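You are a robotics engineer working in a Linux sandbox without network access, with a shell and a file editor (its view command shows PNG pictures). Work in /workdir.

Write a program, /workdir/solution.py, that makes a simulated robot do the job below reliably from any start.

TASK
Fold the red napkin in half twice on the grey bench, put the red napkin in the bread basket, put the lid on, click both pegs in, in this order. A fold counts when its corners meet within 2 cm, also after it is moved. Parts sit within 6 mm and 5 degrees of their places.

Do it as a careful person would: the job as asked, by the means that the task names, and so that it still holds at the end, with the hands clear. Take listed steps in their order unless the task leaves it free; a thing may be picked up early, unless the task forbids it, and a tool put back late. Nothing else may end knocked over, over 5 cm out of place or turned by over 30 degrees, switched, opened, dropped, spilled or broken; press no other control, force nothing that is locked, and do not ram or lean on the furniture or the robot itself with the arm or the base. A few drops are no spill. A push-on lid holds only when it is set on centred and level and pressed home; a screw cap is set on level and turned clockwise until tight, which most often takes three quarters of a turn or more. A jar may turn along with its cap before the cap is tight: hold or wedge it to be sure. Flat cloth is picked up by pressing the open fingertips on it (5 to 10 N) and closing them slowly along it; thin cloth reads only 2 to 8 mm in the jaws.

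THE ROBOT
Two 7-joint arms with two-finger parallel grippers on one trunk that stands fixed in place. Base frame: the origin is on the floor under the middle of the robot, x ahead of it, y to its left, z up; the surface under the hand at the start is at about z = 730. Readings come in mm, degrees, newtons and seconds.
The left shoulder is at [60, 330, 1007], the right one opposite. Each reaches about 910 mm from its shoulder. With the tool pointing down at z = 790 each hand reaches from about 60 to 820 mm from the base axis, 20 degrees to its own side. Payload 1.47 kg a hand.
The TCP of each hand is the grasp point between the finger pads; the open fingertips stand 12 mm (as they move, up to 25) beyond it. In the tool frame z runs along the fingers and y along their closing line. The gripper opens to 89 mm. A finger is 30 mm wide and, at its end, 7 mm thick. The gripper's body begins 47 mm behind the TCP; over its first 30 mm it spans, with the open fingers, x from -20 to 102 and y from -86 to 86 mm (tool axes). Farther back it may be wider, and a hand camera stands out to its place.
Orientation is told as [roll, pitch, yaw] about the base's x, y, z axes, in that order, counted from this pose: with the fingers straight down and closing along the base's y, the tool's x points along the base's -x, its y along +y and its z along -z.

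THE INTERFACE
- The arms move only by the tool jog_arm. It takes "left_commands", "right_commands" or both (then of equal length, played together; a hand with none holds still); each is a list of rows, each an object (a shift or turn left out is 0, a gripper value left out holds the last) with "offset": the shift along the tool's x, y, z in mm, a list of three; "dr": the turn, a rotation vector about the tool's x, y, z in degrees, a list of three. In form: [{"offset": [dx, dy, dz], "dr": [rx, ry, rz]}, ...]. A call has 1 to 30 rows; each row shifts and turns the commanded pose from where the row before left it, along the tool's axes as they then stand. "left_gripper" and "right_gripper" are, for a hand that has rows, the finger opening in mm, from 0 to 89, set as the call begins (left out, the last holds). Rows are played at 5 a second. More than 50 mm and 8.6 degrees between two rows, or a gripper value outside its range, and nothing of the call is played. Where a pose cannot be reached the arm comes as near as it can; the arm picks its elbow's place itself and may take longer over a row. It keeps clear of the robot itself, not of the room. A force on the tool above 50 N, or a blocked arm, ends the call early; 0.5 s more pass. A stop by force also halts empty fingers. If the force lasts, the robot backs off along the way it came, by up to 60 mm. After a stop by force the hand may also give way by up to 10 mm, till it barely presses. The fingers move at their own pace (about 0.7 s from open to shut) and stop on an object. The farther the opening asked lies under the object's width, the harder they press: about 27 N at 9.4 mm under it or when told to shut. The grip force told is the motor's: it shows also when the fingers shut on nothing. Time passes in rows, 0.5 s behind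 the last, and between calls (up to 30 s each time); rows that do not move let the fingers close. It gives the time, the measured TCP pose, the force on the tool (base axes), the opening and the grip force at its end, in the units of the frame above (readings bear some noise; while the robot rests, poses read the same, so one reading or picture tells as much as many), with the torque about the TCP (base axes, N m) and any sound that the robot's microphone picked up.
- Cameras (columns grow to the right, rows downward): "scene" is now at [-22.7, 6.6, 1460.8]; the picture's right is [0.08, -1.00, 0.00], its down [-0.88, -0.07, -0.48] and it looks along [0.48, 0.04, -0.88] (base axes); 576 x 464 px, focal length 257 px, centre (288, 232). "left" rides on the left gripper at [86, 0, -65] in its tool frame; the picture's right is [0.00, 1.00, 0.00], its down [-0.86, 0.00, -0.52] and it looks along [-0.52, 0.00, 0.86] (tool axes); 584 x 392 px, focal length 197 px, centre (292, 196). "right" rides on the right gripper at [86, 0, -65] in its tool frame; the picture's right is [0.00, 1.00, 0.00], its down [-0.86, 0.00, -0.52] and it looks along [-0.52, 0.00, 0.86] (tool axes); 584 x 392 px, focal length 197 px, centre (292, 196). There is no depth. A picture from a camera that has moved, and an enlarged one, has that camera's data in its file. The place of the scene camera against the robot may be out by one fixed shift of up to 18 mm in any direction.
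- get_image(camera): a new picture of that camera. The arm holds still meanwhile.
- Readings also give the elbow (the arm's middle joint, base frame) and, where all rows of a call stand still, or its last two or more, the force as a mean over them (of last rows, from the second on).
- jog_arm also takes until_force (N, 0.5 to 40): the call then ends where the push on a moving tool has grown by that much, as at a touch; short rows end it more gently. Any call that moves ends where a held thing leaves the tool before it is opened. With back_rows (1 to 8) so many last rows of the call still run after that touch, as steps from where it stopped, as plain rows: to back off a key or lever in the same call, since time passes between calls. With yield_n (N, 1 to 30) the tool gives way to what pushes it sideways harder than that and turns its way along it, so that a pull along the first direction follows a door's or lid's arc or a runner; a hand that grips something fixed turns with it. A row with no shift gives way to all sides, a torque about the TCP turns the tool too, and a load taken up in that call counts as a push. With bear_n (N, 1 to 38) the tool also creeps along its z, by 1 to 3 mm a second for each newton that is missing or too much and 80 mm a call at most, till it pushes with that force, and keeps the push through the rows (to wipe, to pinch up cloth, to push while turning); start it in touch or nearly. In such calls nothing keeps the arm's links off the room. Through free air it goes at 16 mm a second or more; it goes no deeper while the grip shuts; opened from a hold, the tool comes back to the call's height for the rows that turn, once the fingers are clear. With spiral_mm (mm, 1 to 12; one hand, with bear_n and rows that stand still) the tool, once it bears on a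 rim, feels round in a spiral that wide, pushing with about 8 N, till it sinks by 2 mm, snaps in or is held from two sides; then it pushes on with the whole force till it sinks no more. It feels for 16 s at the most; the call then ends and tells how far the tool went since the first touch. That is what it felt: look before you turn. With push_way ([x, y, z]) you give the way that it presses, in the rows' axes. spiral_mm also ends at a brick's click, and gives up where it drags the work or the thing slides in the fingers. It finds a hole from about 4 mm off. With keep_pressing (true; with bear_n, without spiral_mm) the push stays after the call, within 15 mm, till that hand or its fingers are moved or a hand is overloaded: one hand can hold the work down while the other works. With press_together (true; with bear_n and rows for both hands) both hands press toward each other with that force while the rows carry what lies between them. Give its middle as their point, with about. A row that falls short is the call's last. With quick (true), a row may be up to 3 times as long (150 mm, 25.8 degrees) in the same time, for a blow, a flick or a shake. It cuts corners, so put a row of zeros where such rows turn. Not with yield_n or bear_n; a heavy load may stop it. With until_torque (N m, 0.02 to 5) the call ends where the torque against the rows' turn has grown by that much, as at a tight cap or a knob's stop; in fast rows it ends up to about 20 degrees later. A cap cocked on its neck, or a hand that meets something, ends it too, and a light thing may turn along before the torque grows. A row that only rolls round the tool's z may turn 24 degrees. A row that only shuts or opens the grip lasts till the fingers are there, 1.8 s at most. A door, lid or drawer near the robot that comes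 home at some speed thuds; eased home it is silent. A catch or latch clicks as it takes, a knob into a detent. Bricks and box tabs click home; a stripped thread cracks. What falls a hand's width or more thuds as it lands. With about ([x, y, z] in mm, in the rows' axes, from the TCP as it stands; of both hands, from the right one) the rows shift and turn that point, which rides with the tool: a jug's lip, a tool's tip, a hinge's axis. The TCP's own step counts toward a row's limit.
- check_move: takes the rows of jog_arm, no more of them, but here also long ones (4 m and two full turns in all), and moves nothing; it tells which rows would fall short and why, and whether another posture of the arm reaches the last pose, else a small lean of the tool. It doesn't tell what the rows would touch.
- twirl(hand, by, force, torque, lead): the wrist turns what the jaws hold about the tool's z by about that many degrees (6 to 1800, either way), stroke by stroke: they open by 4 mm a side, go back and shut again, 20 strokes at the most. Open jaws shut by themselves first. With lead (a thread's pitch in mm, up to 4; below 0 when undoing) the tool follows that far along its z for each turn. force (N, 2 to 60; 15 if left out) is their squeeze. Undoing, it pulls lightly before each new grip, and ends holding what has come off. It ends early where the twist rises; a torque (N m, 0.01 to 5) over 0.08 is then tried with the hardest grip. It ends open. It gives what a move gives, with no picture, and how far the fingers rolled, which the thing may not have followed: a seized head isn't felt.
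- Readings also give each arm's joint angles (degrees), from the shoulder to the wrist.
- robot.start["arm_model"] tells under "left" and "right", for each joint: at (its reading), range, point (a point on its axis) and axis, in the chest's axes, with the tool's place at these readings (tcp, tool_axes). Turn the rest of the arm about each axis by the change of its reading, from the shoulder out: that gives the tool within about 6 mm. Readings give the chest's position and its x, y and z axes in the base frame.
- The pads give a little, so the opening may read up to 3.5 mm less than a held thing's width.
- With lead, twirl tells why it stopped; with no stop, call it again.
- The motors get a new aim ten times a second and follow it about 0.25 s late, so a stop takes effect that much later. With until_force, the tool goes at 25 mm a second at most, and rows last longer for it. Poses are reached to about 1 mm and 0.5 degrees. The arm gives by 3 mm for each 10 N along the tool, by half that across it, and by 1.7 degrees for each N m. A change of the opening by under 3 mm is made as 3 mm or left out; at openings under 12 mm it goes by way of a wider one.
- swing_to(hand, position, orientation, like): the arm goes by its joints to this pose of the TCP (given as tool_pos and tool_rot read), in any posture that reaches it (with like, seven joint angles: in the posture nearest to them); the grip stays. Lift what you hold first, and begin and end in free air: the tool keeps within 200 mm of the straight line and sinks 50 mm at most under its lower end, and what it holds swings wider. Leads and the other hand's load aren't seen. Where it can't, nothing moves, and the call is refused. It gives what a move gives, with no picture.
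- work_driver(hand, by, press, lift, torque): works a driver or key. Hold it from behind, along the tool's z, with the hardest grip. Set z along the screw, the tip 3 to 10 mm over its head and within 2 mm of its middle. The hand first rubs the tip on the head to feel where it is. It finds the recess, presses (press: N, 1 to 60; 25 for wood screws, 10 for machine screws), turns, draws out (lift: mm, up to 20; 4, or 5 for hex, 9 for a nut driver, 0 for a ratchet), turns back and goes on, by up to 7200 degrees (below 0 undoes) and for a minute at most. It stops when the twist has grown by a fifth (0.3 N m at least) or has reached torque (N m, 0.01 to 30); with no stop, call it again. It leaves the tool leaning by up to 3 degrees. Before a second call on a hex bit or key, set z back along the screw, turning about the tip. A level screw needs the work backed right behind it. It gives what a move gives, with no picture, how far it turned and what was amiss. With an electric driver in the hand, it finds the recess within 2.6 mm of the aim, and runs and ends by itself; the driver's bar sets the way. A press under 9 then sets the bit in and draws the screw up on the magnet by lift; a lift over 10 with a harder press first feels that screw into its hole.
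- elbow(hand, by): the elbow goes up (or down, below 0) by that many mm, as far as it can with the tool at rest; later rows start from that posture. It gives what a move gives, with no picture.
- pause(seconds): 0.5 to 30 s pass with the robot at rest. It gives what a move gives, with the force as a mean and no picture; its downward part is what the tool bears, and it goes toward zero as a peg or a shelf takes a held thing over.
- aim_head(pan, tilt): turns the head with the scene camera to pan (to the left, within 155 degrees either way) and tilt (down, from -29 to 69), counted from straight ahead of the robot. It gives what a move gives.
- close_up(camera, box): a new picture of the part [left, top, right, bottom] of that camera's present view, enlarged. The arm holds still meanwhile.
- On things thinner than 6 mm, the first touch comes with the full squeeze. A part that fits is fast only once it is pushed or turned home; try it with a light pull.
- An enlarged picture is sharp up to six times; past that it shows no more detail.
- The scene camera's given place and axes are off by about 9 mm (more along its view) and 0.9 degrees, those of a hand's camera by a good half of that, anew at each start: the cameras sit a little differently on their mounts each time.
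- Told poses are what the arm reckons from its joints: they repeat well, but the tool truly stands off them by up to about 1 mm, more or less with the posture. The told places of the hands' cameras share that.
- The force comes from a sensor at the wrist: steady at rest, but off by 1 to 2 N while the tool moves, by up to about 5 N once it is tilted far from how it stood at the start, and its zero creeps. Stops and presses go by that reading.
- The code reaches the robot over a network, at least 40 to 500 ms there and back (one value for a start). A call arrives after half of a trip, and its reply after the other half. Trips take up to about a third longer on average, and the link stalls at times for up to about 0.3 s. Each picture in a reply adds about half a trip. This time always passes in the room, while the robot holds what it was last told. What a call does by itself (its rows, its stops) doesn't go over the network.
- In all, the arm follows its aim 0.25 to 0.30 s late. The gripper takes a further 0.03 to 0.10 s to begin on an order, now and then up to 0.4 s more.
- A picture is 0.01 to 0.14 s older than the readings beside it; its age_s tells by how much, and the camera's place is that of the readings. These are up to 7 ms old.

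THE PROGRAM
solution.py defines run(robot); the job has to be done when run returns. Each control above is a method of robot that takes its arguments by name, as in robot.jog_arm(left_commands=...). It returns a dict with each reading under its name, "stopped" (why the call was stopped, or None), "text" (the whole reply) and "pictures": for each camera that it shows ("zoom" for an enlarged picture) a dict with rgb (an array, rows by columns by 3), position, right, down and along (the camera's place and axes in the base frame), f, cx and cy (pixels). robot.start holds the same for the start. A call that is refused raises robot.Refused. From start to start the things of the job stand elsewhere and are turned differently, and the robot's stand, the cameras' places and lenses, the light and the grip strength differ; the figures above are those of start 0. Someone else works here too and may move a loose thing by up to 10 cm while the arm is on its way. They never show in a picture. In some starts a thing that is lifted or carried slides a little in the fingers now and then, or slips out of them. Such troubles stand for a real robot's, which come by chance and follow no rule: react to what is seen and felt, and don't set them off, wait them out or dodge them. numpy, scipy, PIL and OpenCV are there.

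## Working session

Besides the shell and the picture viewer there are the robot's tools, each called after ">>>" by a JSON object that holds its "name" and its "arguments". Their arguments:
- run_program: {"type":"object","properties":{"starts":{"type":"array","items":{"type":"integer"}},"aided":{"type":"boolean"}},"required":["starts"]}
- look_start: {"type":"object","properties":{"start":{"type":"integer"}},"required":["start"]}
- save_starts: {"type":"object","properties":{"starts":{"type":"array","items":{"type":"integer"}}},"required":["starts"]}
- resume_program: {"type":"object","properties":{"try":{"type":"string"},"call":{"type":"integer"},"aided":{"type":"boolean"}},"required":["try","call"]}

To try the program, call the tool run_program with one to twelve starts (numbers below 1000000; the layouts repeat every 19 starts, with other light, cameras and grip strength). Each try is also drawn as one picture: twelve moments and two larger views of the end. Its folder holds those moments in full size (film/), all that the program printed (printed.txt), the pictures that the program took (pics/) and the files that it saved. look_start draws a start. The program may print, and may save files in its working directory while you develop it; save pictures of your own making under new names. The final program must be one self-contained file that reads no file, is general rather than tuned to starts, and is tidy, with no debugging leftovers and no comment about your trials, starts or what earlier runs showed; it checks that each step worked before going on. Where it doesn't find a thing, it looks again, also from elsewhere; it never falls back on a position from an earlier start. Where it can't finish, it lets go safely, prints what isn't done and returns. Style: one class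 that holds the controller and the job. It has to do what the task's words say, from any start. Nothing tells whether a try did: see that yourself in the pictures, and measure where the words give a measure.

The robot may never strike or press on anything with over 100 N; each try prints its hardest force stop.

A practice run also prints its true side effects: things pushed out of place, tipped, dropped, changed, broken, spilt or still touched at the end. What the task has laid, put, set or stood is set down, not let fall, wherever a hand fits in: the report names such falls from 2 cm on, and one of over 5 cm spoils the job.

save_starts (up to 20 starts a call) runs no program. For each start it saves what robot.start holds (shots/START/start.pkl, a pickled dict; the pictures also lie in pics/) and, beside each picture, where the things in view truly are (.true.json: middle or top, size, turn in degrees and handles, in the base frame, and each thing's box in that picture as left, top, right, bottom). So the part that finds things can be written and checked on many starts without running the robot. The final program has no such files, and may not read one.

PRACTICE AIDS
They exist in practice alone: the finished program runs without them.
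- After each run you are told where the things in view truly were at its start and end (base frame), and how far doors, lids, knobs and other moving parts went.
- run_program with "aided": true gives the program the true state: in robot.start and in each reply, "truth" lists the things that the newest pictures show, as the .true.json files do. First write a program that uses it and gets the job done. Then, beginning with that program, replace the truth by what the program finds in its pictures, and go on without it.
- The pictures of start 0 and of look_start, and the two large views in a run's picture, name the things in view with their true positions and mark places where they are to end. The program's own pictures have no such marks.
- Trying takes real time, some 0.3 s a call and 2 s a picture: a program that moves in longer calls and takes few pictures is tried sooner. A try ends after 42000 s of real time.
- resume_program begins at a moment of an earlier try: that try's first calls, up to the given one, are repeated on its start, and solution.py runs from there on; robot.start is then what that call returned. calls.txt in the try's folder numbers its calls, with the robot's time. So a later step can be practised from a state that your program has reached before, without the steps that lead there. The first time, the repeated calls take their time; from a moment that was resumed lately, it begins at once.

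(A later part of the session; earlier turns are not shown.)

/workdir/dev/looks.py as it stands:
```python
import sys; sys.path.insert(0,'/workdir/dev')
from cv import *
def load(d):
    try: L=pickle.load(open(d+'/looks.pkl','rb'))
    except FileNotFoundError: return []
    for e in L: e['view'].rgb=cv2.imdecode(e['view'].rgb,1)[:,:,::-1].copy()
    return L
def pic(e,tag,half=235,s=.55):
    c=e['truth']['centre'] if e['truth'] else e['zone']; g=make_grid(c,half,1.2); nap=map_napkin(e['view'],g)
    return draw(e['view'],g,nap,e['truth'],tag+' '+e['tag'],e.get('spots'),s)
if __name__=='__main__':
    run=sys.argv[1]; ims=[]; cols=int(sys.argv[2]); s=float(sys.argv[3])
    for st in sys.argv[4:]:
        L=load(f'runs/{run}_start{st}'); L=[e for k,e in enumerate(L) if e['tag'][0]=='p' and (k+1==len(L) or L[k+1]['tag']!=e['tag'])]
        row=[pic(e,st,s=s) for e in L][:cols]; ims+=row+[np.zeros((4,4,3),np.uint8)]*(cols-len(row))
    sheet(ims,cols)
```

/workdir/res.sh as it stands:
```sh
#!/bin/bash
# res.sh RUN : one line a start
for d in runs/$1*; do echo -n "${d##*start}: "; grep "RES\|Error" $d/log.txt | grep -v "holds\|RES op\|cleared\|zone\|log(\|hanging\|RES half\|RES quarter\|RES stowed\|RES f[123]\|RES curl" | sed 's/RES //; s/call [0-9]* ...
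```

```bash
cd /workdir; cat src/f_cloth.py
```

```text
    # ------------------------------------------------------------ room for the napkin

    def plan_zone(self):
        """Choose where the napkin is spread, between the basket and the lid, and the way in which it enters the basket."""
        xy, near = self.bench_grid(4.).xy.reshape(-1, 2), self.wall - BENCH_DEPTH
        right = xy[weave_distance(xy, self.basket) < 0, 1].max()
        left = xy[weave_distance(xy, self.lid) < 0, 1].min()
        x, y = max(near + 185, 370 + near / 2), max(right + 195, min(0, left - 230))
        if self.rack and self.rack.centre[1] - 46 < y + 195:
            y = max(self.rack.centre[1] - 241, (right + self.rack.centre[1] - 46) / 2)
        self.zone = at((x, y))
        entries = [heading(self.basket.yaw + turn) for turn in (0, 90, 180, 270)]
        approach = lambda entry: np.array([self.basket.centre - u * entry + v * across(entry)
                                           for u in range(190, 370, 15) for v in range(-90, 91, 15)])
        self.entry = min(entries, key=lambda entry: norm(approach(entry).mean(0) - self.zone) + self.off_bench(approach(entry)))
        self.lane = np.vstack([xy[(abs(xy[:, 1] - y) < 205) & (xy[:, 0] < x + 270)][::7], approach(self.entry)[:, :2]])

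    def off_bench(self, points):
        """By how much points come too near to the bench's edge or to the wall."""
        return max(0, self.wall - BENCH_DEPTH + 15 - points[:, 0].min(), points[:, 0].max() - self.wall + 15)

    def view_napkin(self):
        """Map the napkin from above, wherever it lies."""
        centre = at(self.heap.mean(0)) if len(self.heap) else self.zone
        for _ in range(3):
            hand = hand_for(centre)
            other = HANDS[hand == 'left']
            self.travel({hand: self.viewpoint(hand, centre, 480), other: self.rest_pose(other)}, settle=2)
            view, grid = self.picture(hand, centre, 245), make_grid(centre, (290, 250), 1.2)
            napkin = map_napkin(view, grid)
            if napkin and napkin.whole:
                self.heap = grid.xy[napkin.mask][::40]
                self.note_pegs(view, grid)
                return napkin
            points = find_napkin(self.picture(hand), self.bench_grid())
            if not len(points):
                break
            centre = at((points.min(0) + points.max(0)) / 2)
        raise RuntimeError('the napkin is not seen')

    def clear_zone(self, napkin):
        """Move one thing that is in the napkin's way, if there is any. Gives whether there was."""
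        if weave_distance(self.lane, self.lid).min() < 0:
            spot = self.free_spot(['left'], 168, lambda xy: np.linalg.norm(xy - self.lid.centre[:2], axis=1), [self.lid], 135, 170)
            if spot is not None:
                self.measure_lid('left')
                self.carry_lid('left', spot)
                return True
        room = lambda peg, points: np.linalg.norm(points - peg.centre[:2], axis=1).min()
        pegs = [peg for peg in self.pegs if room(peg, self.lane) < 35 or room(peg, self.heap) < 50]
        if not pegs:
            return False
        peg = max(pegs, key=lambda peg: room(peg, self.heap))
        if room(peg, self.heap) < 32:
            self.uncover(napkin, peg)
            return True
        hand = 'left' if norm((peg.centre - SHOULDER['left'])[:2]) < 690 or peg.centre[1] > 0 else 'right'
        peg = self.examine(hand, peg)
        if not peg.whole:
            self.lay_peg(hand, peg)
            return True
        spot = self.free_spot([hand], 48, lambda xy: np.linalg.norm(xy - peg.centre[:2], axis=1), [peg], 80, 150)
        if spot is None:
            raise RuntimeError('there is no room for a peg')
        self.move_peg(hand, peg, spot)
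        return True

    def uncover(self, napkin, peg):
        """Lift the napkin off a peg that it touches."""
        away = unit(napkin.centre - at(peg.centre))
        inner = self.heap[np.linalg.norm(self.heap - peg.centre[:2], axis=1) > 55]
        place = at(inner[np.argmin(np.linalg.norm(inner - (peg.centre + 45 * away)[:2], axis=1))])
        hand = 'left' if place[1] > -20 else 'right'
        pose = min((self.cloth_pose(hand, place, bearing(away) + turn) for turn in (0, 180)), key=lambda pose: self.strain(hand, pose, 50))
        self.make_room(hand, place)
        self.pinch({hand: pose}, 50, 8)
        pull = 95 * away
        pull[0] = max(pull[0], min(0, self.wall - BENCH_DEPTH + 150 - place[0]))
        self.go({hand: [shifted(pose, UP * height + share * pull) for height, share in ((60, .25), (60, .9), (25, 1))]}, step=25.)
        self.let_go(hand, 60, 90.)

    # ------------------------------------------------------------ holding cloth

    def cloth_pose(self, hand, place, yaw, leans=(), uneven=1.):
        """A pose with both fingertips about level that leans at least as far as each of leans says."""
        pose = self.aim(hand, place, yaw, 50, uneven)
        lean = pose.lean
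        for least in leans:
            lean = lean + max(0, norm(least) - lean @ unit(least)) * unit(least)
        return make_pose(place, pose.yaw, lean)

    def press(self, poses, opening, force):
        """Set the fingertips on the napkin and bear on it."""
        low = {hand: skimming(pose, opening, 2) for hand, pose in poses.items()}
        self.travel({hand: shifted(pose, UP * 22) for hand, pose in low.items()}, grip=opening, height=95.)
        self.move(low, step=6., until_force=force)
        for _ in range(5):
            self.hold(poses, 2, bear_n=force)
            if all(self.force(hand)[2] > force / 2 for hand in poses):
                break

    def pinch(self, poses, opening, force):
        """Press the open fingertips on the napkin and close them along it."""
        self.press(poses, opening, force)
        if self.hold(poses, 1, grip=0, bear_n=force, limit=True):
            self.hold(poses, 1, grip=0, bear_n=force)
        self.taken.update(poses)
        self.move({hand: shifted(self.pose(hand), UP * 12) for hand in poses})
        if not all(.6 < self.opening(hand) < 17 for hand in poses):
            raise RuntimeError('the napkin was not caught')

    def pair_poses(self, centre, height, gap, askew, turn=0., pitch=0., uneven=40.):
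        """Both hands side by side about centre, facing along turn, the fingers pitched that way.

        They close across the line between them, cameras outside, but for the turn that askew gives for each.
        """
        ways = {hand: -SIDE[hand] * heading(turn + 90) for hand in HANDS}
        return {hand: self.cloth_pose(hand, at(centre - way * gap / 2, height), bearing(way) + askew[hand],
                                      [lean_apart(gap) * way, pitch * heading(turn)], uneven) for hand, way in ways.items()}

    def both(self, stations, **options):
        """Take both hands through pairs of poses."""
        self.go({hand: [station[hand] for station in stations] for hand in HANDS}, within=25., **options)

    # ------------------------------------------------------------ spreading the napkin

    def pair_grips(self, holds, inset):
        """Ways for both hands to take two holds, so far inside the edge, with their costs."""
        places = [hold.place if hold.inward is None else hold.place + (10 + inset) * hold.corner * hold.way + inset * hold.inward
                  for hold in holds]
        line = places[0] - places[1]
        turn, gap = wrap(bearing(line) - 90), norm(line)
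        if abs(turn) > 105 or min(place[0] for place in places) < self.wall - BENCH_DEPTH + 15:
            return
        for flipped in [()] + [('left',), ('right',)] * (gap > 225) + [HANDS] * (gap > 290):
            cost, poses, turned = .2 * max(0, abs(turn) - 55) + 3 * len(flipped), {}, {}
            for hand, hold, place in zip(HANDS, holds, places):
                turned[hand] = -SIDE[hand] * 180 * (hand in flipped)
                square, middle = 180 + SIDE[hand] * 90 + turn, bearing(outward(hand, place)) + 180
                bent, most = wrap(bearing(hold.way) - square), np.clip(gap - 110, 15, 65)
                yaw = np.clip(square + np.clip(bent, -most, most) + turned[hand], middle - 160, middle + 160)
                poses[hand] = self.cloth_pose(hand, place, yaw, [lean_apart(gap) * heading(yaw - turned[hand])])
                cost += .5 * abs(square + bent + turned[hand] - yaw) + self.strain(hand, shifted(poses[hand], UP * 3), 50)
                cost += 3 * max(0, abs(square - turn + turned[hand] - 180 + SIDE[hand] * 30) - 160)
            left, right = (hull(poses[hand], 50) @ unit(line) for hand in HANDS)
            cost += 5 * max(0, 10 - left.min() + right.max())
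            spare = sum(10 + inset if hold.corner else 17 for hold in holds)
            yield cost, SimpleNamespace(poses=poses, askew=turned, reach=NAPKIN - 4 - spare, edge=holds[0].inward is not None)

    def choose_holds(self, napkin, inset, side):
        """The best grip to lift the napkin with, if any, and the way along x to lay it with the same face down.

        Holds toward side are preferred, and an edge that led the last time is passed over. Chance helps after many passes.
        """
        choices, pairs = [], [(merit + .5 * ((a.place + b.place) / 2 - napkin.centre) @ side, (a, b)) for merit, (a, b) in find_holds(napkin)]
        for merit, holds in sorted(pairs, key=lambda pair: -pair[0])[:25]:
            merit += 20 * (self.passes > 4) * self.chance.random()
            for a, b in (holds, holds[::-1]):
                way = 1 if (napkin.centre - a.place) @ across(a.place - b.place) > 0 else -1
                again = way == self.way and unit(a.place - b.place)[1] > .8
                choices += [(merit - cost - 25 * again, grip, way) for cost, grip in self.pair_grips((a, b), inset)]
        return max(choices, key=lambda choice: choice[0])[1:] if choices else (None, 0)

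    def spread(self, napkin, side=(0, 0, 0), top_only=False, flip=False):
        """Lift the napkin with both hands, draw it taut and lay it out with a long drag.

        A pinch astride the edge takes all layers there; one that is set inside it takes only the top layer.
        """
        inset = 24 if top_only else 10
        grip, way = self.choose_holds(napkin, inset, side)
        self.passes += 1
        if grip is None:
            return self.fetch_napkin(napkin)
        gap = norm(grip.poses['left'].tip - grip.poses['right'].tip)
        pair = lambda x, height, gap: self.pair_poses(vec(x, self.zone[1], 0), height, gap, grip.askew)
        length, far = NAPKIN - 10 + 35 * (gap < 230), min(790, self.wall - 110)
        near = self.wall - BENCH_DEPTH + (20 + inset if grip.edge and gap > 270 else 150)
        way = 1 if far - near < NAPKIN - 30 else -way if flip else way
        end = max(self.zone[0] + (190 if grip.edge else 150) * way, near)
        start, top = np.clip(end - way * (length + 70), 270, far), length + 20
        self.pinch(grip.poses, 50, 8)
        lifted = pair(start, top, gap)
        stations = [{hand: self.hover(hand, self.pose(hand), 50, 0) for hand in HANDS}]
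        for share in (.25, .5, .75):
            stations.append({hand: self.hover(hand, between(stations[0][hand], lifted[hand], share), 0, 0) for hand in HANDS})
            apart = stations[-1]['left'].tip - stations[-1]['right'].tip
            for hand in HANDS:
                stations[-1][hand].tip += SIDE[hand] * (gap * unit(apart) - apart) / 2
        self.heap, self.way = self.zone[None, :2], way
        self.both(stations + [lifted], step=35.)
        if gap < grip.reach - 8 and all(self.opening(hand) > .6 for hand in HANDS):
            self.move(pair(start, top, grip.reach + 6), step=10., until_force=3.5)
            gap = min(norm(self.pose('left').tip - self.pose('right').tip) - 3, grip.reach)
        else:
            self.hold(HANDS, 4)
        path = (start + way * 50, top - 35), (start + way * (top - 60), 45), (end, 14)
        self.both([pair(x, height, gap) for x, height in path], step=35.)
        self.hold(HANDS, 1, grip=60)
        self.both([pair(end + way * 10, 70, gap)])
        self.fresh = True

    def smooth(self, napkin, way):
        """Press on one edge of the napkin and draw it that way along x, which rolls out what lies folded under it."""
        inner = napkin.grid.xy[morph(napkin.mask, cv2.MORPH_ERODE, 14 / napkin.grid.step)]
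        ends = {hand: inner[np.argmax(inner @ vec(way, SIDE[hand] * .5))] for hand in HANDS}
        line = ends['left'] - ends['right']
        places = {hand: inner[np.argmin(np.linalg.norm(inner - ends[hand] + SIDE[hand] * .12 * line - vec(5 * way, 0), axis=1))] for hand in HANDS}
        line, middle = at(places['left']) - at(places['right']), at(places['left'] + places['right']) * vec(.5, .5, 1)
        goal = middle + vec(100 * way, np.clip(self.zone[1] - napkin.centre[1], -20, 20), 0)
        goal[0] = np.clip(goal[0], max(self.wall - BENCH_DEPTH + 20, 290), min(self.wall - 100, 830))
        pair = lambda middle, line: self.pair_poses(middle, 0, norm(line), dict.fromkeys(HANDS, 0), bearing(line) - 90)
        first, last = pair(middle, line), pair(goal, norm(line) * unit(line * vec(.4, 1, 0)))
        if line[1] < 130 or abs(line[0]) > 90 or any(self.strain(hand, poses[hand], 0) > 30 for poses in (first, last) for hand in HANDS):
            return
        self.press(first, 0, 4)
        self.move({hand: shifted(self.pose(hand), last[hand].tip - first[hand].tip) for hand in HANDS}, step=12., bear_n=4)
        self.go({hand: self.hover(hand, self.pose(hand), 50, 0) for hand in HANDS}, within=25.)
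        self.heap = self.zone[None, :2]

    def curl(self, napkin, out):
        """How high the spread napkin's corner that points along out stands, judged by a second, slanting look."""
        tip = farthest(napkin, out)
        over = tip - 210 * out
        hand = hand_for(over)
        yaw = min((bearing(out) + 90, bearing(out) - 90), key=lambda yaw: wrist_yaw(hand, over, yaw)[1])
        self.make_room(hand, over + vec(0, -SIDE[hand] * 100, 0))
        self.travel({hand: self.viewpoint(hand, over, 190, yaw, 20.)}, settle=2)
        view = self.picture(hand, tip, 80)
        slanted = map_napkin(view, make_grid(tip - 25 * out, 90, 1.2))
        if slanted is None:
            raise RuntimeError("the napkin's corner is not seen")
        slopes = [(tip - place) @ out / (place[2] - BENCH_Z) for place in (view.place, napkin.seen_from)]
        return 2 + (farthest(slanted, out) - tip) @ out / (slopes[0] - slopes[1])

    # ------------------------------------------------------------ folding

    def crowding(self, points):
        """How badly cloth at these points would meet things or leave the bench (0: not at all)."""
        return 4 * max(15 - self.clearance(points).min(), self.off_bench(points))

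    def lay_fold(self, poses, wanted, turn, askew, pitch):
        """Lift the napkin by the ridge that both hands hold, and lay both halves down together.

        The fold leads, against the way turn, and the napkin's middle ends near the place wanted.
        """
        def laid(goal, along, height, share=1.):
            return self.pair_poses(goal - along * heading(turn), height, gap, askew, turn, pitch * share)

        def cost(goal):
            stations = laid(goal, -140, 170, .4), laid(goal, -5, 45), laid(goal, end, low), laid(goal, 95, low, .7)
            return (.1 * norm(goal - wanted) + self.crowding(goal + swept)
                    + sum(self.strain(hand, pose, wide) for poses in stations for hand, pose in poses.items()))

        left, right = (at(poses[hand].tip) for hand in HANDS)
        gap, centre, first = norm(left - right), (left + right) / 2, wrap(bearing(left - right) - 90)
        wide, hang, end = 44 - pitch / 3.5, (NAPKIN - RIDGE) / 2, 88 - RIDGE / 2
        low = max(10, 7 + max(BENCH_Z - hull(pose, wide)[:, 2].min() for pose in laid(wanted, end, 0).values()))
        swept = np.array([u * heading(turn) + v * (gap / 2 + 25) * heading(turn + 90)
                          for u in range(-90, 140, 20) for v in np.linspace(-1, 1, 15)])
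        goal = min((wanted + vec(x, y, 0) for x in range(-100, 61, 20) for y in range(-60, 61, 20)), key=cost)
        start = goal + 140 * heading(turn)
        stations = [self.pair_poses(centre + share * (start - centre), hang + 34, gap, askew, first + share * (turn - first))
                    for share in (0, .33, .67, 1)]
        self.heap = goal[None, :2]
        self.both([{hand: shifted(pose, UP * 100) for hand, pose in poses.items()}] + stations, step=25., settle=4)
        self.hanging()
        path = (-135, hang + 14, .4), (-85, hang - 16, .7), (end - 70, 45), (end - 25, max(30, low)), (end, low)
        self.both([laid(goal, *step) for step in path], step=25.)
        self.hold(HANDS, 1, grip=wide)
        self.both([laid(goal, 95, low, .7), laid(goal, 105, 80, .3)], step=20.)

    def hanging(self):
        if min(self.opening(hand) for hand in HANDS) < .6:
            raise RuntimeError('the napkin slipped out')

    def ridge_poses(self, left, right, askew):
        """Both hands closing across the line through two places on the bench."""
        return self.pair_poses((left + right) / 2, 0, norm(left - right), askew, wrap(bearing(left - right) - 90), uneven=0.)

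    def fold_once(self, middles):
        """Pinch up the middle line of the spread napkin and fold it there."""
        askew = {'left': -180, 'right': 0}
        ahead = across(middles['left'].way)
        poses = self.ridge_poses(*(middles[hand].place + 20 * middles[hand].way + 1.5 * ahead for hand in HANDS), askew)
        self.pinch(poses, RIDGE, 8)
        self.lay_fold(poses, self.zone + vec(10, 0, 0), FIRST_FOLD, askew, 0)

    def pinch_fold(self, pose, way):
        """Pinch both layers of the halved napkin where they are joined; a pinch that takes only one is spread again."""
        for outward_by in (0, 2, -3):
            self.pinch({'right': shifted(pose, -outward_by * way)}, RIDGE, 12)
            if self.opening('right') > 2.6:
                return
            self.move({'right': shifted(self.pose('right'), -UP * 12)}, step=4., until_force=6)
            self.hold(['right'], 2, bear_n=10)
            self.hold(['right'], 4, grip=RIDGE, bear_n=10)
        raise RuntimeError('only one layer of the napkin was caught')

    def fold_again(self, napkin):
        """Fold the halved napkin across its middle.

        A pinch takes both layers only where they are joined. So the right hand pinches the fold and draws
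        it aside, which raises a ridge in both layers, and the left hand closes on the open end of that ridge.
        """
        centre, way, _ = bounding_box(napkin, FIRST_FOLD)
        u, v = (napkin.outline - centre[:2]) @ way[:2], (napkin.outline - centre[:2]) @ across(way)[:2]
        fold, rim = (np.median(u[(abs(v) < 40) & (side * u > 0)]) for side in (-1, 1))
        askew = dict.fromkeys(HANDS, 0)
        poses = self.ridge_poses(centre + (rim - 25) * way, centre + (fold + 17) * way, askew)
        self.make_room('right', poses['right'].tip)
        self.pinch_fold(poses['right'], way)
        eased = make_pose(poses['right'].tip + UP * 15, poses['right'].yaw, poses['right'].lean - 8 * way)
        self.go({'right': [eased, shifted(eased, -DRAW * way)]}, step=10.)
        poses = {hand: shifted(pose, -DRAW * way) for hand, pose in poses.items()}
        self.travel({'left': skimming(poses['left'], 0, 40)}, grip=RIDGE, height=90.)
        self.go({'left': skimming(poses['left'], 0, 10)}, step=12., settle=1)
        self.hold(['left'], 1, grip=0)
        self.taken.update(poses)
        if not 3. < self.opening('left') < 8:
            raise RuntimeError('the ridge in the napkin was missed')
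        self.lay_fold(poses, self.zone + vec(85, 0, 0), 0, askew, 40)

    # ------------------------------------------------------------ into the basket, and out of it

    def scoop(self, pose, out):
        """Push all layers at the napkin's edge up against the inner finger, which stands still at pose.

        The hand tilts as it closes, so that the outer finger stays on the bench. A poor hold is spread again.
        """
        def posed(width):
            tilt = np.degrees(np.arcsin(STACK / (max(width, 24) + 7)))
            return make_pose(pose.tip + (outward_by + max(width, 6) / 2) * out, pose.yaw, pose.lean - tilt * out)

        def slide(width, step):
            goal = posed(width)
            goal.tip[2] = self.pose('right').tip[2]
            self.move({'right': goal}, step, width, settle=1, bear_n=12)

        for outward_by in (0, 4, -3):
            self.press({'right': posed(SCOOP + 6 - outward_by)}, SCOOP + 6 - outward_by, 12)
            for width, step in ((38, 10.), (26, 10.), (0, 3.)):
                slide(width, step)
            self.move({'right': shifted(self.pose('right'), UP * 12)}, settle=1)
            if 3.9 < self.opening('right') < 9.5:
                self.taken['right'] = posed(0)
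                return
            self.move({'right': shifted(self.pose('right'), -UP * 12)}, step=4., until_force=6)
            slide(SCOOP + 6, 5.)
        raise RuntimeError('not all layers of the napkin were caught')

    def put_napkin(self, napkin):
        """Take the twice folded napkin by its closed edge, and draw it over a side of the basket into it."""
        centre, way, sizes = bounding_box(napkin, 0)
        out, arm, basket = -across(way), sizes[1] / 2 - SCOOP, self.basket.centre
        self.entry = entry = heading(bearing(self.entry) + wrap(self.basket.yaw - bearing(self.entry), 90))
        place, turn = centre + arm * out, wrap(bearing(entry) - bearing(out))
        yaw = min((bearing(out) + 90, bearing(out) - 90),
                  key=lambda yaw: max(wrist_yaw('right', place, yaw)[1], wrist_yaw('right', basket, yaw + turn)[1]))
        pick, ready = self.cloth_pose('right', place, yaw, uneven=0.), basket - (200 + arm) * entry
        path = [(at(centre + share * (ready - centre) + arm * heading(bearing(out) + share * turn), 20), share * turn, 0)
                for share in np.linspace(0, 1, 7)]
        path += [(at(basket + along * entry, height), turn, lean) for along, height, lean in
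                 ((-185, 85, 0), (-110, 95, 0), (-40, 75, 0), (30, 50, 5), (78, 25, 10), (66, 10, 10))]
        stations = [make_pose(tip, pick.yaw + turned, self.cloth_pose('right', tip, yaw + turned, [lean * entry], 40.).lean)
                    for tip, turned, lean in path]
        self.make_room('right', place)
        self.scoop(pick, out)
        self.heap = basket[None, :2]
        self.go({'right': stations}, step=22.)
        self.let_go('right', 40, 90.)

    def stowed_miss(self):
        """About how far the corners of the napkin in the basket lie from each other."""
        centre = at(self.basket.centre, 10)
        napkin = map_napkin(self.look('right', centre, 170, 400), make_grid(centre, 190, 1.2), 10.)
        inside = napkin and box_distance(napkin.outline, centre, self.basket.yaw, (BASKET_INNER, BASKET_INNER)).max() < 8
        return fold_miss(napkin, across(self.entry), 2) if inside else np.inf

    def fetch_napkin(self, napkin):
        """Bring a napkin that lies in or on the basket back to the bench."""
        inner = napkin.grid.xy[morph(napkin.mask, cv2.MORPH_ERODE, 12 / napkin.grid.step)][::7]
        depth = box_distance(inner, self.basket.centre, self.basket.yaw, (BASKET_INNER, BASKET_INNER))
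        place = at(inner[np.argmax(np.minimum(abs(depth + 10), 70) - 20 * (depth > 0) + .02 * inner[:, 1])])
        inside = weave_distance(place, self.basket) < 0
        poses = [self.cloth_pose('right', at(place, 4 * inside), self.basket.yaw + turn) for turn in (0, 90, 180, 270)]
        pose = min(poses, key=lambda pose: self.strain('right', shifted(pose, UP * 3), 50, [self.basket] * int(inside))
                   + .1 * wrist_yaw('right', place, pose.yaw)[1])
        self.make_room('right', self.zone + vec(0, 60, 0))
        self.pinch({'right': pose}, 50, 8)
        self.taken['right'] = self.cloth_pose('right', self.zone, pose.yaw)
        stations = [self.hover('right', pose, 150, 0), self.aim('right', at(self.zone + vec(100, -40, 0), 330), pose.yaw),
                    self.aim('right', at(self.zone + vec(60, 0, 0), 200), pose.yaw), self.aim('right', at(self.zone - vec(70, 0, 0), 18), pose.yaw)]
        self.heap = self.zone[None, :2]
        self.go({'right': stations}, step=30., within=25.)
        self.let_go('right', 60, 90.)
```

```bash
cd /workdir; cat src/g_job.py; cat dev/debug.py; cat dev/m2.py; cat dev/lib.py
```

```text
    # ------------------------------------------------------------ the job

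    def advance_napkin(self):
        """Look at the napkin and do what it needs next. Gives whether it lies folded in the basket."""
        self.ease_arms()
        napkin, folds, self.folds = self.view_napkin(), self.folds, 0
        limit = min(17 + self.redone, 21)
        if weave_distance(self.heap, self.basket).min() < -12:
            self.stowed = folds >= 2 and self.stowed_miss() < limit + 2
            if not self.stowed:
                self.redone += 1
                self.fetch_napkin(napkin)
        elif not folds:
            self.prepare_napkin(napkin)
        elif fold_miss(napkin, heading(FIRST_FOLD * (folds == 1)), min(folds, 2)) > limit:
            self.redone += 1
            self.spread(napkin, heading(FIRST_FOLD if folds == 1 else 45), top_only=True)
        elif folds == 1:
            self.folds = 1
            self.fold_again(napkin)
            self.folds = 2
        else:
            self.folds = 2
            self.locate('right', self.basket)
            self.put_napkin(napkin)
        return self.stowed

    def prepare_napkin(self, napkin):
        """Take one step toward a napkin that lies flat on a clear bench, and fold it once when it does."""
        if self.clear_zone(napkin):
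            return
        middles, area, fresh, self.fresh = find_middle_line(napkin), napkin.area / NAPKIN ** 2, self.fresh, False
        if middles:
            top = unit(middles['left'].way + across(middles['left'].way))
            curled = next((out for out, most in ((top, 11), (-top, 14)) if self.curl(napkin, out) > most + 2 * self.flips), None)
            if curled is None:
                self.fold_once(middles)
                self.folds, self.passes, self.area, self.way = 1, 0, .5, None
            else:
                self.flips += 1
                self.spread(napkin, curled, flip=True)
        elif fresh and area > .6:
            self.smooth(napkin, -self.way)
        else:
            before, self.area = self.area, area
            self.spread(napkin, top_only=area < min(.7, before + .06))

    def put_lid(self):
        """Bring the lid onto the basket, by way of a place that both hands reach. Gives whether it is seated."""
        self.heap = self.lane = np.zeros((0, 2))
        self.ease_arms()
        if self.lid.level > TAB_TOP:
            self.measure_lid('right')
            self.basket.centre, self.basket.yaw = self.lid.centre, self.lid.yaw
            self.seats = [at(hole, BLOCK_TOP) for hole in self.lid.holes]
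            return True
        if norm((self.lid.centre - SHOULDER['right'])[:2]) > 690:
            self.measure_lid('left')
            self.carry_lid('left', self.lid_spot(), self.basket.yaw)
        else:
            if not self.locate('right', self.basket):
                raise RuntimeError("the basket's holes are not seen")
            self.measure_lid('right')
            self.carry_lid('right', self.basket.centre, self.basket.yaw, BLOCK_TOP)
        return False

    def click_peg(self, index):
        """Stand a peg in a hole, unless one stands there, and click it home."""
        self.ease_arms()
        if not (self.mishaps and not self.holding('right') and self.peg_stands(index)):
            self.stand_peg(index)
        self.press_peg(index)
        return True

    def put_back(self, hands):
        """Set down what these hands hold, where they took it, and open them."""
        homes = {hand: self.taken[hand] for hand in hands if hand in self.taken and self.opening(hand) > .6}
        self.taken = {hand: pose for hand, pose in self.taken.items() if hand not in hands}
        if homes:
            self.travel({hand: shifted(pose, UP * 24) for hand, pose in homes.items()}, height=130.)
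            self.move({hand: shifted(pose, UP * 1) for hand, pose in homes.items()}, step=5., until_force=4)
        self.hold(hands, 1, grip={hand: min(max(self.opening(hand) + 18, 40), 89) for hand in hands})
        self.go({hand: self.hover(hand, self.pose(hand), 60, 60) for hand in hands}, step=25., within=40.)

    def recover(self):
        """Empty the hands, but for a peg that is ready for its hole, and map the bench anew."""
        self.peg_ready = self.peg_ready and self.holding('right')
        if self.mount:
            self.put_back(HANDS[:1] if self.peg_ready else HANDS)
            self.rest(*HANDS)
            self.ease_arms()
        else:
            self.calibrate()
            for hand in HANDS:
                self.straighten(hand)
        self.survey((0, -50, 40)[self.mishaps % 3])
        if not self.stowed:
            self.plan_zone()
        self.lost = False

    def work(self, step, rounds):
        """Repeat a step till it says that its part is done, and recover from what goes wrong. Gives whether it is."""
        self.mishaps = 0
        for _ in range(rounds):
            try:
                if self.lost:
                    self.recover()
                if step():
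                    return True
            except (RuntimeError, self.robot.Refused) as trouble:
                print('Trying again:', trouble)
                self.lost, self.mishaps = True, self.mishaps + 1
        return False

    def run(self):
        parts = [('fold the napkin twice and put it in the basket', self.advance_napkin, 90), ('put the lid on', self.put_lid, 14),
                 ('click the first peg in', lambda: self.click_peg(0), 8), ('click the second peg in', lambda: self.click_peg(1), 8)]
        while parts and self.work(*parts[0][1:]):
            parts.pop(0)
        try:
            if parts:
                self.put_back(HANDS)
            self.rest(*HANDS)
        except (RuntimeError, self.robot.Refused) as trouble:
            print('The hands are not drawn back:', trouble)
        print('Not done: ' + '; '.join(part[0] for part in parts) if parts else 'The job is done.')


def run(robot):
    Job(robot).run()


import os, builtins, time, pickle, traceback, glob
_log = open('log.txt', 'a', buffering=1)
np.set_printoptions(suppress=True, linewidth=200, precision=1)
def log(*a): builtins.print(*a, file=_log)
class Proxy:
    def __init__(s, robot): s.r = robot; s.start = robot.start; s.Refused = robot.Refused; s.n = 0; s.t = 0; s.truth = robot.start.get('truth'); s.job = None
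    def __getattr__(s, name):
        f = getattr(s.r, name)
        def call(**kw):
            import sys
            fr = sys._getframe(1); names = []
            while fr and len(names) < 7:
                if fr.f_code.co_name not in ('_hd', '_mv', '_pt', 'p', '_sm', '_cu', '_sp', 'jog', 'move', 'go', 'run', 'attempt', '_pic', '_ch', '_pi', '_vn', '_hg', '_wk', 'work', 'both', 'main', '<module>', '<dictcomp>', '<listcomp>', '<lambda>') and fr.f_code.co_filename.endswith('solution.py'): names.append(fr.f_code.co_name)
                fr = fr.f_back
            t = time.time(); o = f(**kw); s.n += 1; s.t = o.get('time_s', s.t)
            if o.get('truth'): s.truth = o['truth']
            txt = f"#{s.n} {s.t:.1f} r{time.time()-t:.1f} {'/'.join(names[::-1][-4:])} {name[:4]} " + ' '.join(f'{k}={v if not isinstance(v, list) or "commands" not in k else len(v)}'.replace('_commands', '').replace('_gripper', 'G') for k, v in kw.items())
            for h in HANDS:
                if h + '_commands' in kw or kw.get('hand') == h:
                    R = Rotation.from_euler('xyz', o[h + '_tool_rot'], degrees=True).as_matrix() @ TOOL_DOWN; y, l = yaw_and_lean(R)
                    txt += f"\n      {h[0]} {np.array(o[h+'_tool_pos'])+TIP*R[:,2]} y{y:.0f} l{l[:2].round()} F{o[h+'_ft_force']}{o[h+'_torque'] if 'bear_n' in kw else ''} o{o[h+'_opening']}/{o[h+'_finger_force']:.0f} J{np.round(o[h+'_joint angles']).astype(int).tolist()}"
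            if name not in ('close_up', 'get_image'):
                for l in o['text'].split('\n'):
                    if l and not l.startswith(('time_s', 'left_', 'right_', 'chest', 'head', 'left joints allow', 'right joints allow')): txt += '\n      > ' + l[:260]
            else:
                s.last = o
            log(txt)
            return o
        return call
def mark(job, tag):
    d = {k: v for k, v in vars(job).items() if k not in ('robot', 'state', '_view')}
    pickle.dump(d, open(f'state_{tag}.pkl', 'wb')); log('MARK', tag, 'call', job.robot.n, 't', job.robot.t)
def restore(job, path):
    vars(job).update(pickle.load(open(path, 'rb')))
    if 'left_tool_pos' not in job.state: job.state.update(job.robot.pause(seconds=.5))
def start_no(): return int(os.getcwd().split('start')[-1].split('_')[0])
def truth(job, name):
    return [t for t in job.robot.truth or [] if t['name'] == name and 'centre' in t]
def run(robot):
    job = Job(Proxy(robot))
    try: main(job)
    except Exception as e:
        log(traceback.format_exc()); builtins.print('ERR', str(e)[:80])

_looks = []
def keep(job, tag, view=None, **more):
    """save the newest picture with truth"""
    view = view or job._view; t = [t for t in job.robot.truth or [] if t['name'] == 'red napkin']; t = t[0] if t else None
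    v = SimpleNamespace(**vars(view)); v.rgb = cv2.imencode('.png', view.rgb[:, :, ::-1])[1]
    _looks.append(dict(tag=tag, view=v, truth=t, call=job.robot.n, t=job.robot.t, zone=job.zone, **more)); pickle.dump(_looks, open('looks.pkl', 'wb'))
    if t:
        Q = np.array(t['own_corners']); d = lambda a, b: int(norm(Q[a] - Q[b]))
        log('RES', tag, 'call', job.robot.n, 't', round(job.robot.t), 'sides', d(0, 1), d(1, 2), d(2, 3), d(3, 0), 'diag', d(0, 2), d(1, 3), 'open', t['lies_open'], 'top', t['top_z'] - 730)
    else: log('RES', tag, 'call', job.robot.n, 't', round(job.robot.t))
_picture = Job.picture
def _pic(job, *a, **k):
    job._view = _picture(job, *a, **k); return job._view
Job.picture = _pic
_choose = Job.choose_holds
def _ch(job, *a):
    g, way = _choose(job, *a)
    if g is None: log('RES NO HOLDS'); return g, way
    poses = g.poses; log('RES holds', g.askew, way, [(p.tip[:2].round(), round(p.yaw), p.lean[:2].round()) for p in poses.values()])
    if _looks: _looks[-1]['spots'] = list(poses.values()); pickle.dump(_looks, open('looks.pkl', 'wb'))
    return g, way
Job.choose_holds = _ch

def own(job):
    job.robot.get_image(camera='scene'); t = truth(job, 'red napkin')
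    return np.array(t[0]['own_corners']) if t else None
def where(job, tag):
    Q = own(job)
    if Q is not None:
        t = truth(job, 'red napkin')[0]
        log('RES', tag, (Q - [0, 0, 730]).astype(int).tolist(), 'max', int(spatial.distance.pdist(Q).max()), 'open', t['lies_open'], 'top', t['top_z'] - 730, 'op', job.opening('left'), job.opening('right'))
    return Q

_pinch = Job.pinch
def _pi(job, poses, *a):
    try: _pinch(job, poses, *a)
    finally:
        log('RES op', [job.opening(h) for h in poses])
        if getattr(job, 'verbose', 0): where(job, 'pinched'); tips(job, 'pinched', list(poses))
Job.pinch = _pi

_tips = []
def tips(job, tag, hands=('right',)):
    for h in hands:
        L = job.lens[h]; (u, v), f = L.centre, L.f
        rgb = job.robot.close_up(camera=h, box=[int(u - .5 * f), int(v - .1 * f), int(u + .5 * f), int(v + .57 * f)])['pictures']['zoom']['rgb']
        im = np.ascontiguousarray(np.asarray(rgb)[:, :, ::-1]); cv2.putText(im, f'{tag} {h[0]} {job.opening(h)}', (4, 22), 0, .8, (0, 255, 255), 2)
        _tips.append(im); cv2.imwrite('tip_%02d.png' % len(_tips), im)
T0 = time.time()
def print(*a): log('RES PRINT', *a); builtins.print(*a)
class Enough(Exception): pass
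JOB = None
def true_err(folds):
    t = truth(JOB, 'red napkin')
    if not t: return -1
    D = spatial.distance.squareform(spatial.distance.pdist(np.array(t[0]['own_corners'])))
    return np.sort(D, 1)[:, 1].max() if folds == 1 else D.max()
_fold_miss = fold_miss
def fold_miss(napkin, way, folds):
    m = _fold_miss(napkin, way, folds); kind = 'stowed' if getattr(JOB, '_in', 0) else ('half', 'quarter')[folds - 1]
    keep(JOB, kind, basket=JOB.basket, way=way); JOB.folds = folds; mark(JOB, kind + str(JOB.robot.n)); JOB.folds = 0
    log('RES ===', kind, 'true', int(true_err(folds)), 'seen', round(min(m, 99))); return m
_stowed = Job.stowed_miss
def _sm(job):
    job._in = 1
    try: return _stowed(job)
    finally: job._in = 0
Job.stowed_miss = _sm
_curl = Job.curl
def _cu(job, nap, out):
    t = truth(job, 'red napkin'); mark(job, 'flat%d' % job.robot.n); h = _curl(job, nap, out); keep(job, 'curl', out=out)
    if t:
        Q = np.array(t[0]['own_corners']); k = int(np.argmax(Q @ out)); log('RES === curl', 'c%d' % k, 'true', Q[k, 2] - 730, 'seen', round(h), 'dir', round(bearing(out)))
    return h
Job.curl = _cu
_view_napkin = Job.view_napkin
def _vn(job):
    if time.time() - T0 > LIMIT * 60 and job.folds == 0: raise Enough()
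    nap = _view_napkin(job); keep(job, 'p%d' % job.passes + 's' * (not job.fresh) if not job.folds else 'f%d' % job.folds); return nap
Job.view_napkin = _vn
_spread = Job.spread
def _sp(job, nap, *a, **k):
    if k.get('top_only') or k.get('flip'): log('RES', 'TOP' if k.get('top_only') else 'FLIP')
    return _spread(job, nap, *a, **k)
Job.spread = _sp
_hanging = Job.hanging
def _hg(job):
    where(job, 'hanging'); _hanging(job)
Job.hanging = _hg
_hold = Job.hold
def _hd(job, hands, rows=1, grip=None, **k):
    import sys
    ridge = sys._getframe(1).f_code.co_name == 'fold_again'
    if ridge: tips(job, 'open', ['left'])
    r = _hold(job, hands, rows, grip, **k)
    if ridge: tips(job, 'ridge', ['left']); log('RES === ridge', job.opening('right'), job.opening('left'))
    return r
Job.hold = _hd
_move = Job.move
def _mv(job, *a, **k):
    import sys
    name = sys._getframe(1).f_code.co_name; r = _move(job, *a, **k)
    if name == 'scoop' and k.get('settle'): tips(job, 'scoop'); log('RES === scoop', job.opening('right'))
    return r
Job.move = _mv
_work = Job.work
def _wk(job, *a):
    ok = _work(job, *a); mark(job, 'part%d' % job.robot.n); log('RES part', ok, 'min', round((time.time() - T0) / 60)); return ok
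Job.work = _wk
LIMIT = 60
def main(job):
    global JOB
    JOB = job; job.run()
import sys,pickle,json,glob,time; sys.path.insert(0,'/workdir/dev')
from dat import *
for _f in sorted(glob.glob('/workdir/src/[a-c]_*.py')): exec(open(_f).read())
show=lambda im:np.ascontiguousarray(np.clip(im[::-1,::-1],0,255).astype(np.uint8))
np.set_printoptions(suppress=True,linewidth=200)
```

```bash
cd /workdir; ./res.sh 112 | fold -w 250; cat dev/dat.py; cat dev/tags.py dev/zoomc.py
```

```text
39: p0s 0.26|p1 0.65|p1s 0.84|p2 0.97|p2s 0.98|curl c1 true 7.0 seen 11 dir -45|FLIP|p3 0.99|p3s 1.0|p4 0.97|p4s 0.97|p5 0.98|p5s 0.99|p6 1.0|p6s 1.0|p7 0.97|p7s 0.99|p8 0.98|p8s 0.99|p9 0.97|p9s 0.97|p10 0.97|p10s 0.99|p11 0.95|p11s 0.97|p12 0.97|p1
2s 0.98|p13 0.98|p13s 0.98|p14 0.97|p14s 0.99|
40: p0s 0.32|!something slipped out of a hand|p0s 0.32|p1 0.74|p1s 0.89|p2 0.91|p2s 1.0|curl c1 true 1.0 seen -1 dir -45|curl c3 true 1.0 seen 3 dir 135|half true 5 seen 9|ridge 3.0 3.0|!the ridge in the napkin was missed|half true 15 seen 99|TOP|p1 
0.31|TOP|p2 0.49|p3 0.78|p3s 0.87|p4 0.97|p4s 0.97|p5 0.97|p5s 1.0|p6 0.96|p6s 1.0|p7 0.99|p7s 1.0|p8 0.98|p8s 0.98|
41: p0s 0.2|p1 0.38|p2 0.93|p2s 0.98|p3 0.95|p3s 0.99|curl c1 true 14.0 seen 8 dir 44|curl c3 true 12.0 seen 13 dir -136|half true 25 seen 14|ridge 3.3 3.3|quarter true 27 seen 15|scoop 5.6|p0s 0.22|TOP|p1 0.46|p2 0.68|p2s 0.72|p3 0.98|p3s 1.0|p4 0.9
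9|curl c3 true 10.0 seen 11 dir -45|FLIP|p5 0.98|curl c3 true 11.0 seen 11 dir -44|curl c1 true 15.0 seen 12 dir 136|half true 21 seen 14|ridge 3.6 0.0|!the ridge in the napkin was missed|half true 11 seen 99|TOP|
42: p0s 0.3|!the lid is no longer where it was|p0s 0.3|!the lid is no longer where it was|p0s 0.3|!the lid is no longer where it was|p0s 0.3|!the lid is no longer where it was|p0s 0.3|!the lid is no longer where it was|p0s 0.3|!the lid is no longer w
here it was|p0s 0.3|!the lid is no longer where it was|p0s 0.3|!the lid is no longer where it was|p0s 0.3|!the lid is no longer where it was|p0s 0.3|!the lid is no longer where it was|p0s 0.3|!the lid is no longer where it was|p0s 0.3|!the lid is no 
longer where it was|p0s 0.3|!the lid is no longer where it was|p0s 0.3|!the lid is no longer where it was|p0s 0.3|!the lid is no longer where it was|p0s 0.3|!the lid is no longer where it was|p0s 0.3|!the lid is no longer where it was|p0s 0.3|!the li
d is no longer where it was|p0s 0.3|!the lid is no longer where it was|p0s 0.3|!the lid is no longer where it was|p0s 0.3|!the lid is no longer where it was|p0s 0.3|!the lid is no longer where it was|p0s 0.3|!the lid is no longer where it was|p0s 0.3
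|!the lid is no longer where it was|p0s 0.3|!the lid is no longer where it was|p0s 0.3|!the lid is no longer where it was|p0s 0.3|!the lid is no longer where it was|p0s 0.3|!the lid is no longer where it was|p0s 0.3|!the lid is no longer where it was
|p0s 0.3|!the lid is no longer where it was|p0s 0.3|!the lid is no longer where it was|p0s 0.3|!the lid is no longer where it was|p0s 0.3|!the lid is no longer where it was|p0s 0.3|!the lid is no longer where it was|p0s 0.3|!the lid is no longer wher
e it was|p0s 0.3|!the lid is no longer where it was|p0s 0.3|!the lid is no longer where it was|p0s 0.3|!the lid is no longer where it was|p0s 0.3|!the lid is no longer where it was|p0s 0.3|!the lid is no longer where it was|
43: p0s 0.32|p1 0.78|p1s 0.87|p2 0.98|p2s 0.99|curl c3 true 1.0 seen 0 dir 45|curl c1 true 1.0 seen -2 dir -135|half true 4 seen 6|ridge 3.7 3.9|quarter true 10 seen 10|scoop 3.7|scoop 3.2|scoop 3.7|!not all layers of the napkin were caught|quarter t
rue 26 seen 29|TOP|p1 0.24|TOP|p2 0.19|TOP|p3 0.19|TOP|p4 0.22|TOP|p5 0.2|TOP|p6 0.27|TOP|p7 0.33|p8 0.8|p8s 0.84|
44: p0s 0.27|p1 0.45|p2 0.94|p2s 0.97|curl c3 true 1.0 seen -1 dir 46|curl c1 true 1.0 seen 2 dir -134|half true 6 seen 8|ridge 2.7 3.2|quarter true 14 seen 9|scoop 6.5|stowed true 11 seen 12|part True min 27|!something slipped out of a hand|part Tru
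e min 31|!something slipped out of a hand|!the lid or the basket is not seen|!something slipped out of a hand|!the lid or the basket is not seen|part True min 40|!the peg does not enter its hole|!the lid or the basket is not seen|!the peg does not en
ter its hole|part True min 50|PRINT The job is done.|
45: p0s 0.31|p1 0.63|p1s 0.76|p2 1.0|curl c1 true 13.0 seen 12 dir 45|FLIP|p3 1.0|curl c3 true 13.0 seen 9 dir -44|curl c1 true 6.0 seen 5 dir 136|half true 13 seen 16|ridge 2.9 3.6|quarter true 16 seen 10|scoop 4.3|stowed true 16 seen 15|part True m
in 25|!something slipped out of a hand|!the lid lies askew|part True min 31|part True min 34|part True min 39|PRINT The job is done.|
47: p0s 0.28|p1 0.61|p1s 0.77|!row 8 (left hand): the force on the tool passed i|p2s 0.68|TOP|p3 0.83|p3s 0.97|curl c1 true 7.0 seen 7 dir 43|curl c3 true 1.0 seen 3 dir -137|half true 7 seen 14|ridge 2.7 3.5|quarter true 60 seen 99|TOP|p1 0.56|p2 0.
56|TOP|p3 0.65|p3s 0.65|p4 0.97|p4s 0.98|curl c3 true 3.0 seen 3 dir 45|curl c1 true 15.0 seen 16 dir -135|FLIP|p5 0.99|p5s 1.0|curl c1 true 8.0 seen 4 dir 46|curl c3 true 2.0 seen 4 dir -134|half true 13 seen 17|ridge 2.7 3.9|quarter true 12 seen 12
|scoop 5.9|
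48: p0s 0.28|p1 0.8|p1s 0.97|curl c1 true 1.0 seen 1 dir -47|curl c3 true 1.0 seen -1 dir 133|half true 6 seen 10|ridge 3.1 2.8|!the ridge in the napkin was missed|half true 13 seen 99|TOP|p1 0.23|TOP|p2 0.25|TOP|p3 0.29|TOP|p4 0.47|p5 0.64|p5s 0.69|
p6 0.66|p6s 0.89|p7 0.92|p7s 0.96|!row 13 (left hand): the arm was blocked (hand on |p8s 0.56|TOP|p9 0.45|TOP|p10 0.7|p10s 0.7|
49: p0s 0.22|p1 0.4|p2 0.81|p2s 0.86|p3 0.96|p3s 0.98|curl c1 true 22.0 seen 21 dir 44|FLIP|p4 0.98|curl c1 true 1.0 seen 0 dir 42|curl c3 true 1.0 seen 1 dir -138|half true 9 seen 6|ridge 3.6 3.9|quarter true 9 seen 11|scoop 5.2|stowed true 9 seen 8
|part True min 35|!something slipped out of a hand|part True min 38|!something slipped out of a hand|part True min 43|!something slipped out of a hand|part True min 50|PRINT The job is done.|
50: p0s 0.25|p1 0.45|p2 0.64|p2s 0.69|p3 0.98|p3s 1.0|curl c3 true 1.0 seen 0 dir -45|curl c1 true 1.0 seen 0 dir 135|half true 4 seen 15|ridge 4.0 4.0|quarter true 12 seen 9|scoop 4.7|stowed true 13 seen 9|part True min 34|part True min 37|part True
 min 40|part True min 45|PRINT The job is done.|
51: p0s 0.3|p1 0.71|p1s 0.88|p2 0.98|p2s 1.0|curl c1 true 15.0 seen 13 dir -46|FLIP|p3 0.99|curl c3 true 10.0 seen 8 dir 45|curl c1 true 1.0 seen 2 dir -135|half true 9 seen 15|ridge 2.7 3.1|quarter true 17 seen 17|TOP|p1 0.56|p2 0.76|p2s 0.97|curl c
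3 true 3.0 seen 2 dir 46|curl c1 true 1.0 seen 2 dir -134|half true 6 seen 17|ridge 2.7 4.1|quarter true 13 seen 14|scoop 4.8|stowed true 50 seen 99|p0s 0.26|TOP|p1 0.33|p2 0.41|
import pickle,cv2,numpy as np
def loadrun(d):
    L=pickle.load(open(d+'/data.pkl','rb'))
    for e in L:
        e['pic']['rgb']=cv2.imdecode(e['pic']['rgb'],1)[:,:,::-1].copy()
        for k in('position','right','down','along'): e['pic'][k]=np.array(e['pic'][k],float)
    return L
def sheet(ims,cols,out='view/m.png',scale=1):
    ims=[cv2.resize(i,None,fx=scale,fy=scale,interpolation=cv2.INTER_AREA if scale<1 else cv2.INTER_CUBIC) for i in ims]
    h=max(i.shape[0] for i in ims);w=max(i.shape[1] for i in ims);r=(len(ims)+cols-1)//cols
    W=np.zeros((h*r,w*cols,3),np.uint8)
    for k,i in enumerate(ims):
        if i.ndim==2: i=np.dstack([i]*3)
        W[k//cols*h:k//cols*h+i.shape[0],k%cols*w:k%cols*w+i.shape[1]]=i
    cv2.imwrite(out,W[:,:,::-1])
# tags.py RUN COLS SCALE HALF tag,tag starts...
import sys; sys.path.insert(0,'/workdir/dev')
from looks import *
run=sys.argv[1]; cols=int(sys.argv[2]); s=float(sys.argv[3]); half=float(sys.argv[4]); tags=sys.argv[5].split(','); ims=[]
for d in sorted(glob.glob(f'runs/{run}_*')):
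    st=d.split('start')[-1]
    if sys.argv[6:] and st not in sys.argv[6:]: continue
    for e in load(d):
        if e['tag'] in tags: ims.append(pic(e,st,half,s))
sheet(ims,cols)
# zoomc.py RUN HALF SCALE COLS start:index:corner ...
import sys; sys.path.insert(0,'/workdir/dev')
from looks import *
run=sys.argv[1]; half=float(sys.argv[2]); s=float(sys.argv[3]); ims=[]
for a in sys.argv[5:]:
    st,tag,n,c=a.split(':'); e=[e for e in load(f'runs/{run}_start{st}') if e['tag']==tag][int(n)]
    g=make_grid(np.array(e['truth']['own_corners'][int(c)]),half,.3); ims.append(draw(e['view'],g,None,e['truth'],a,None,s))
sheet(ims,int(sys.argv[4]))
```

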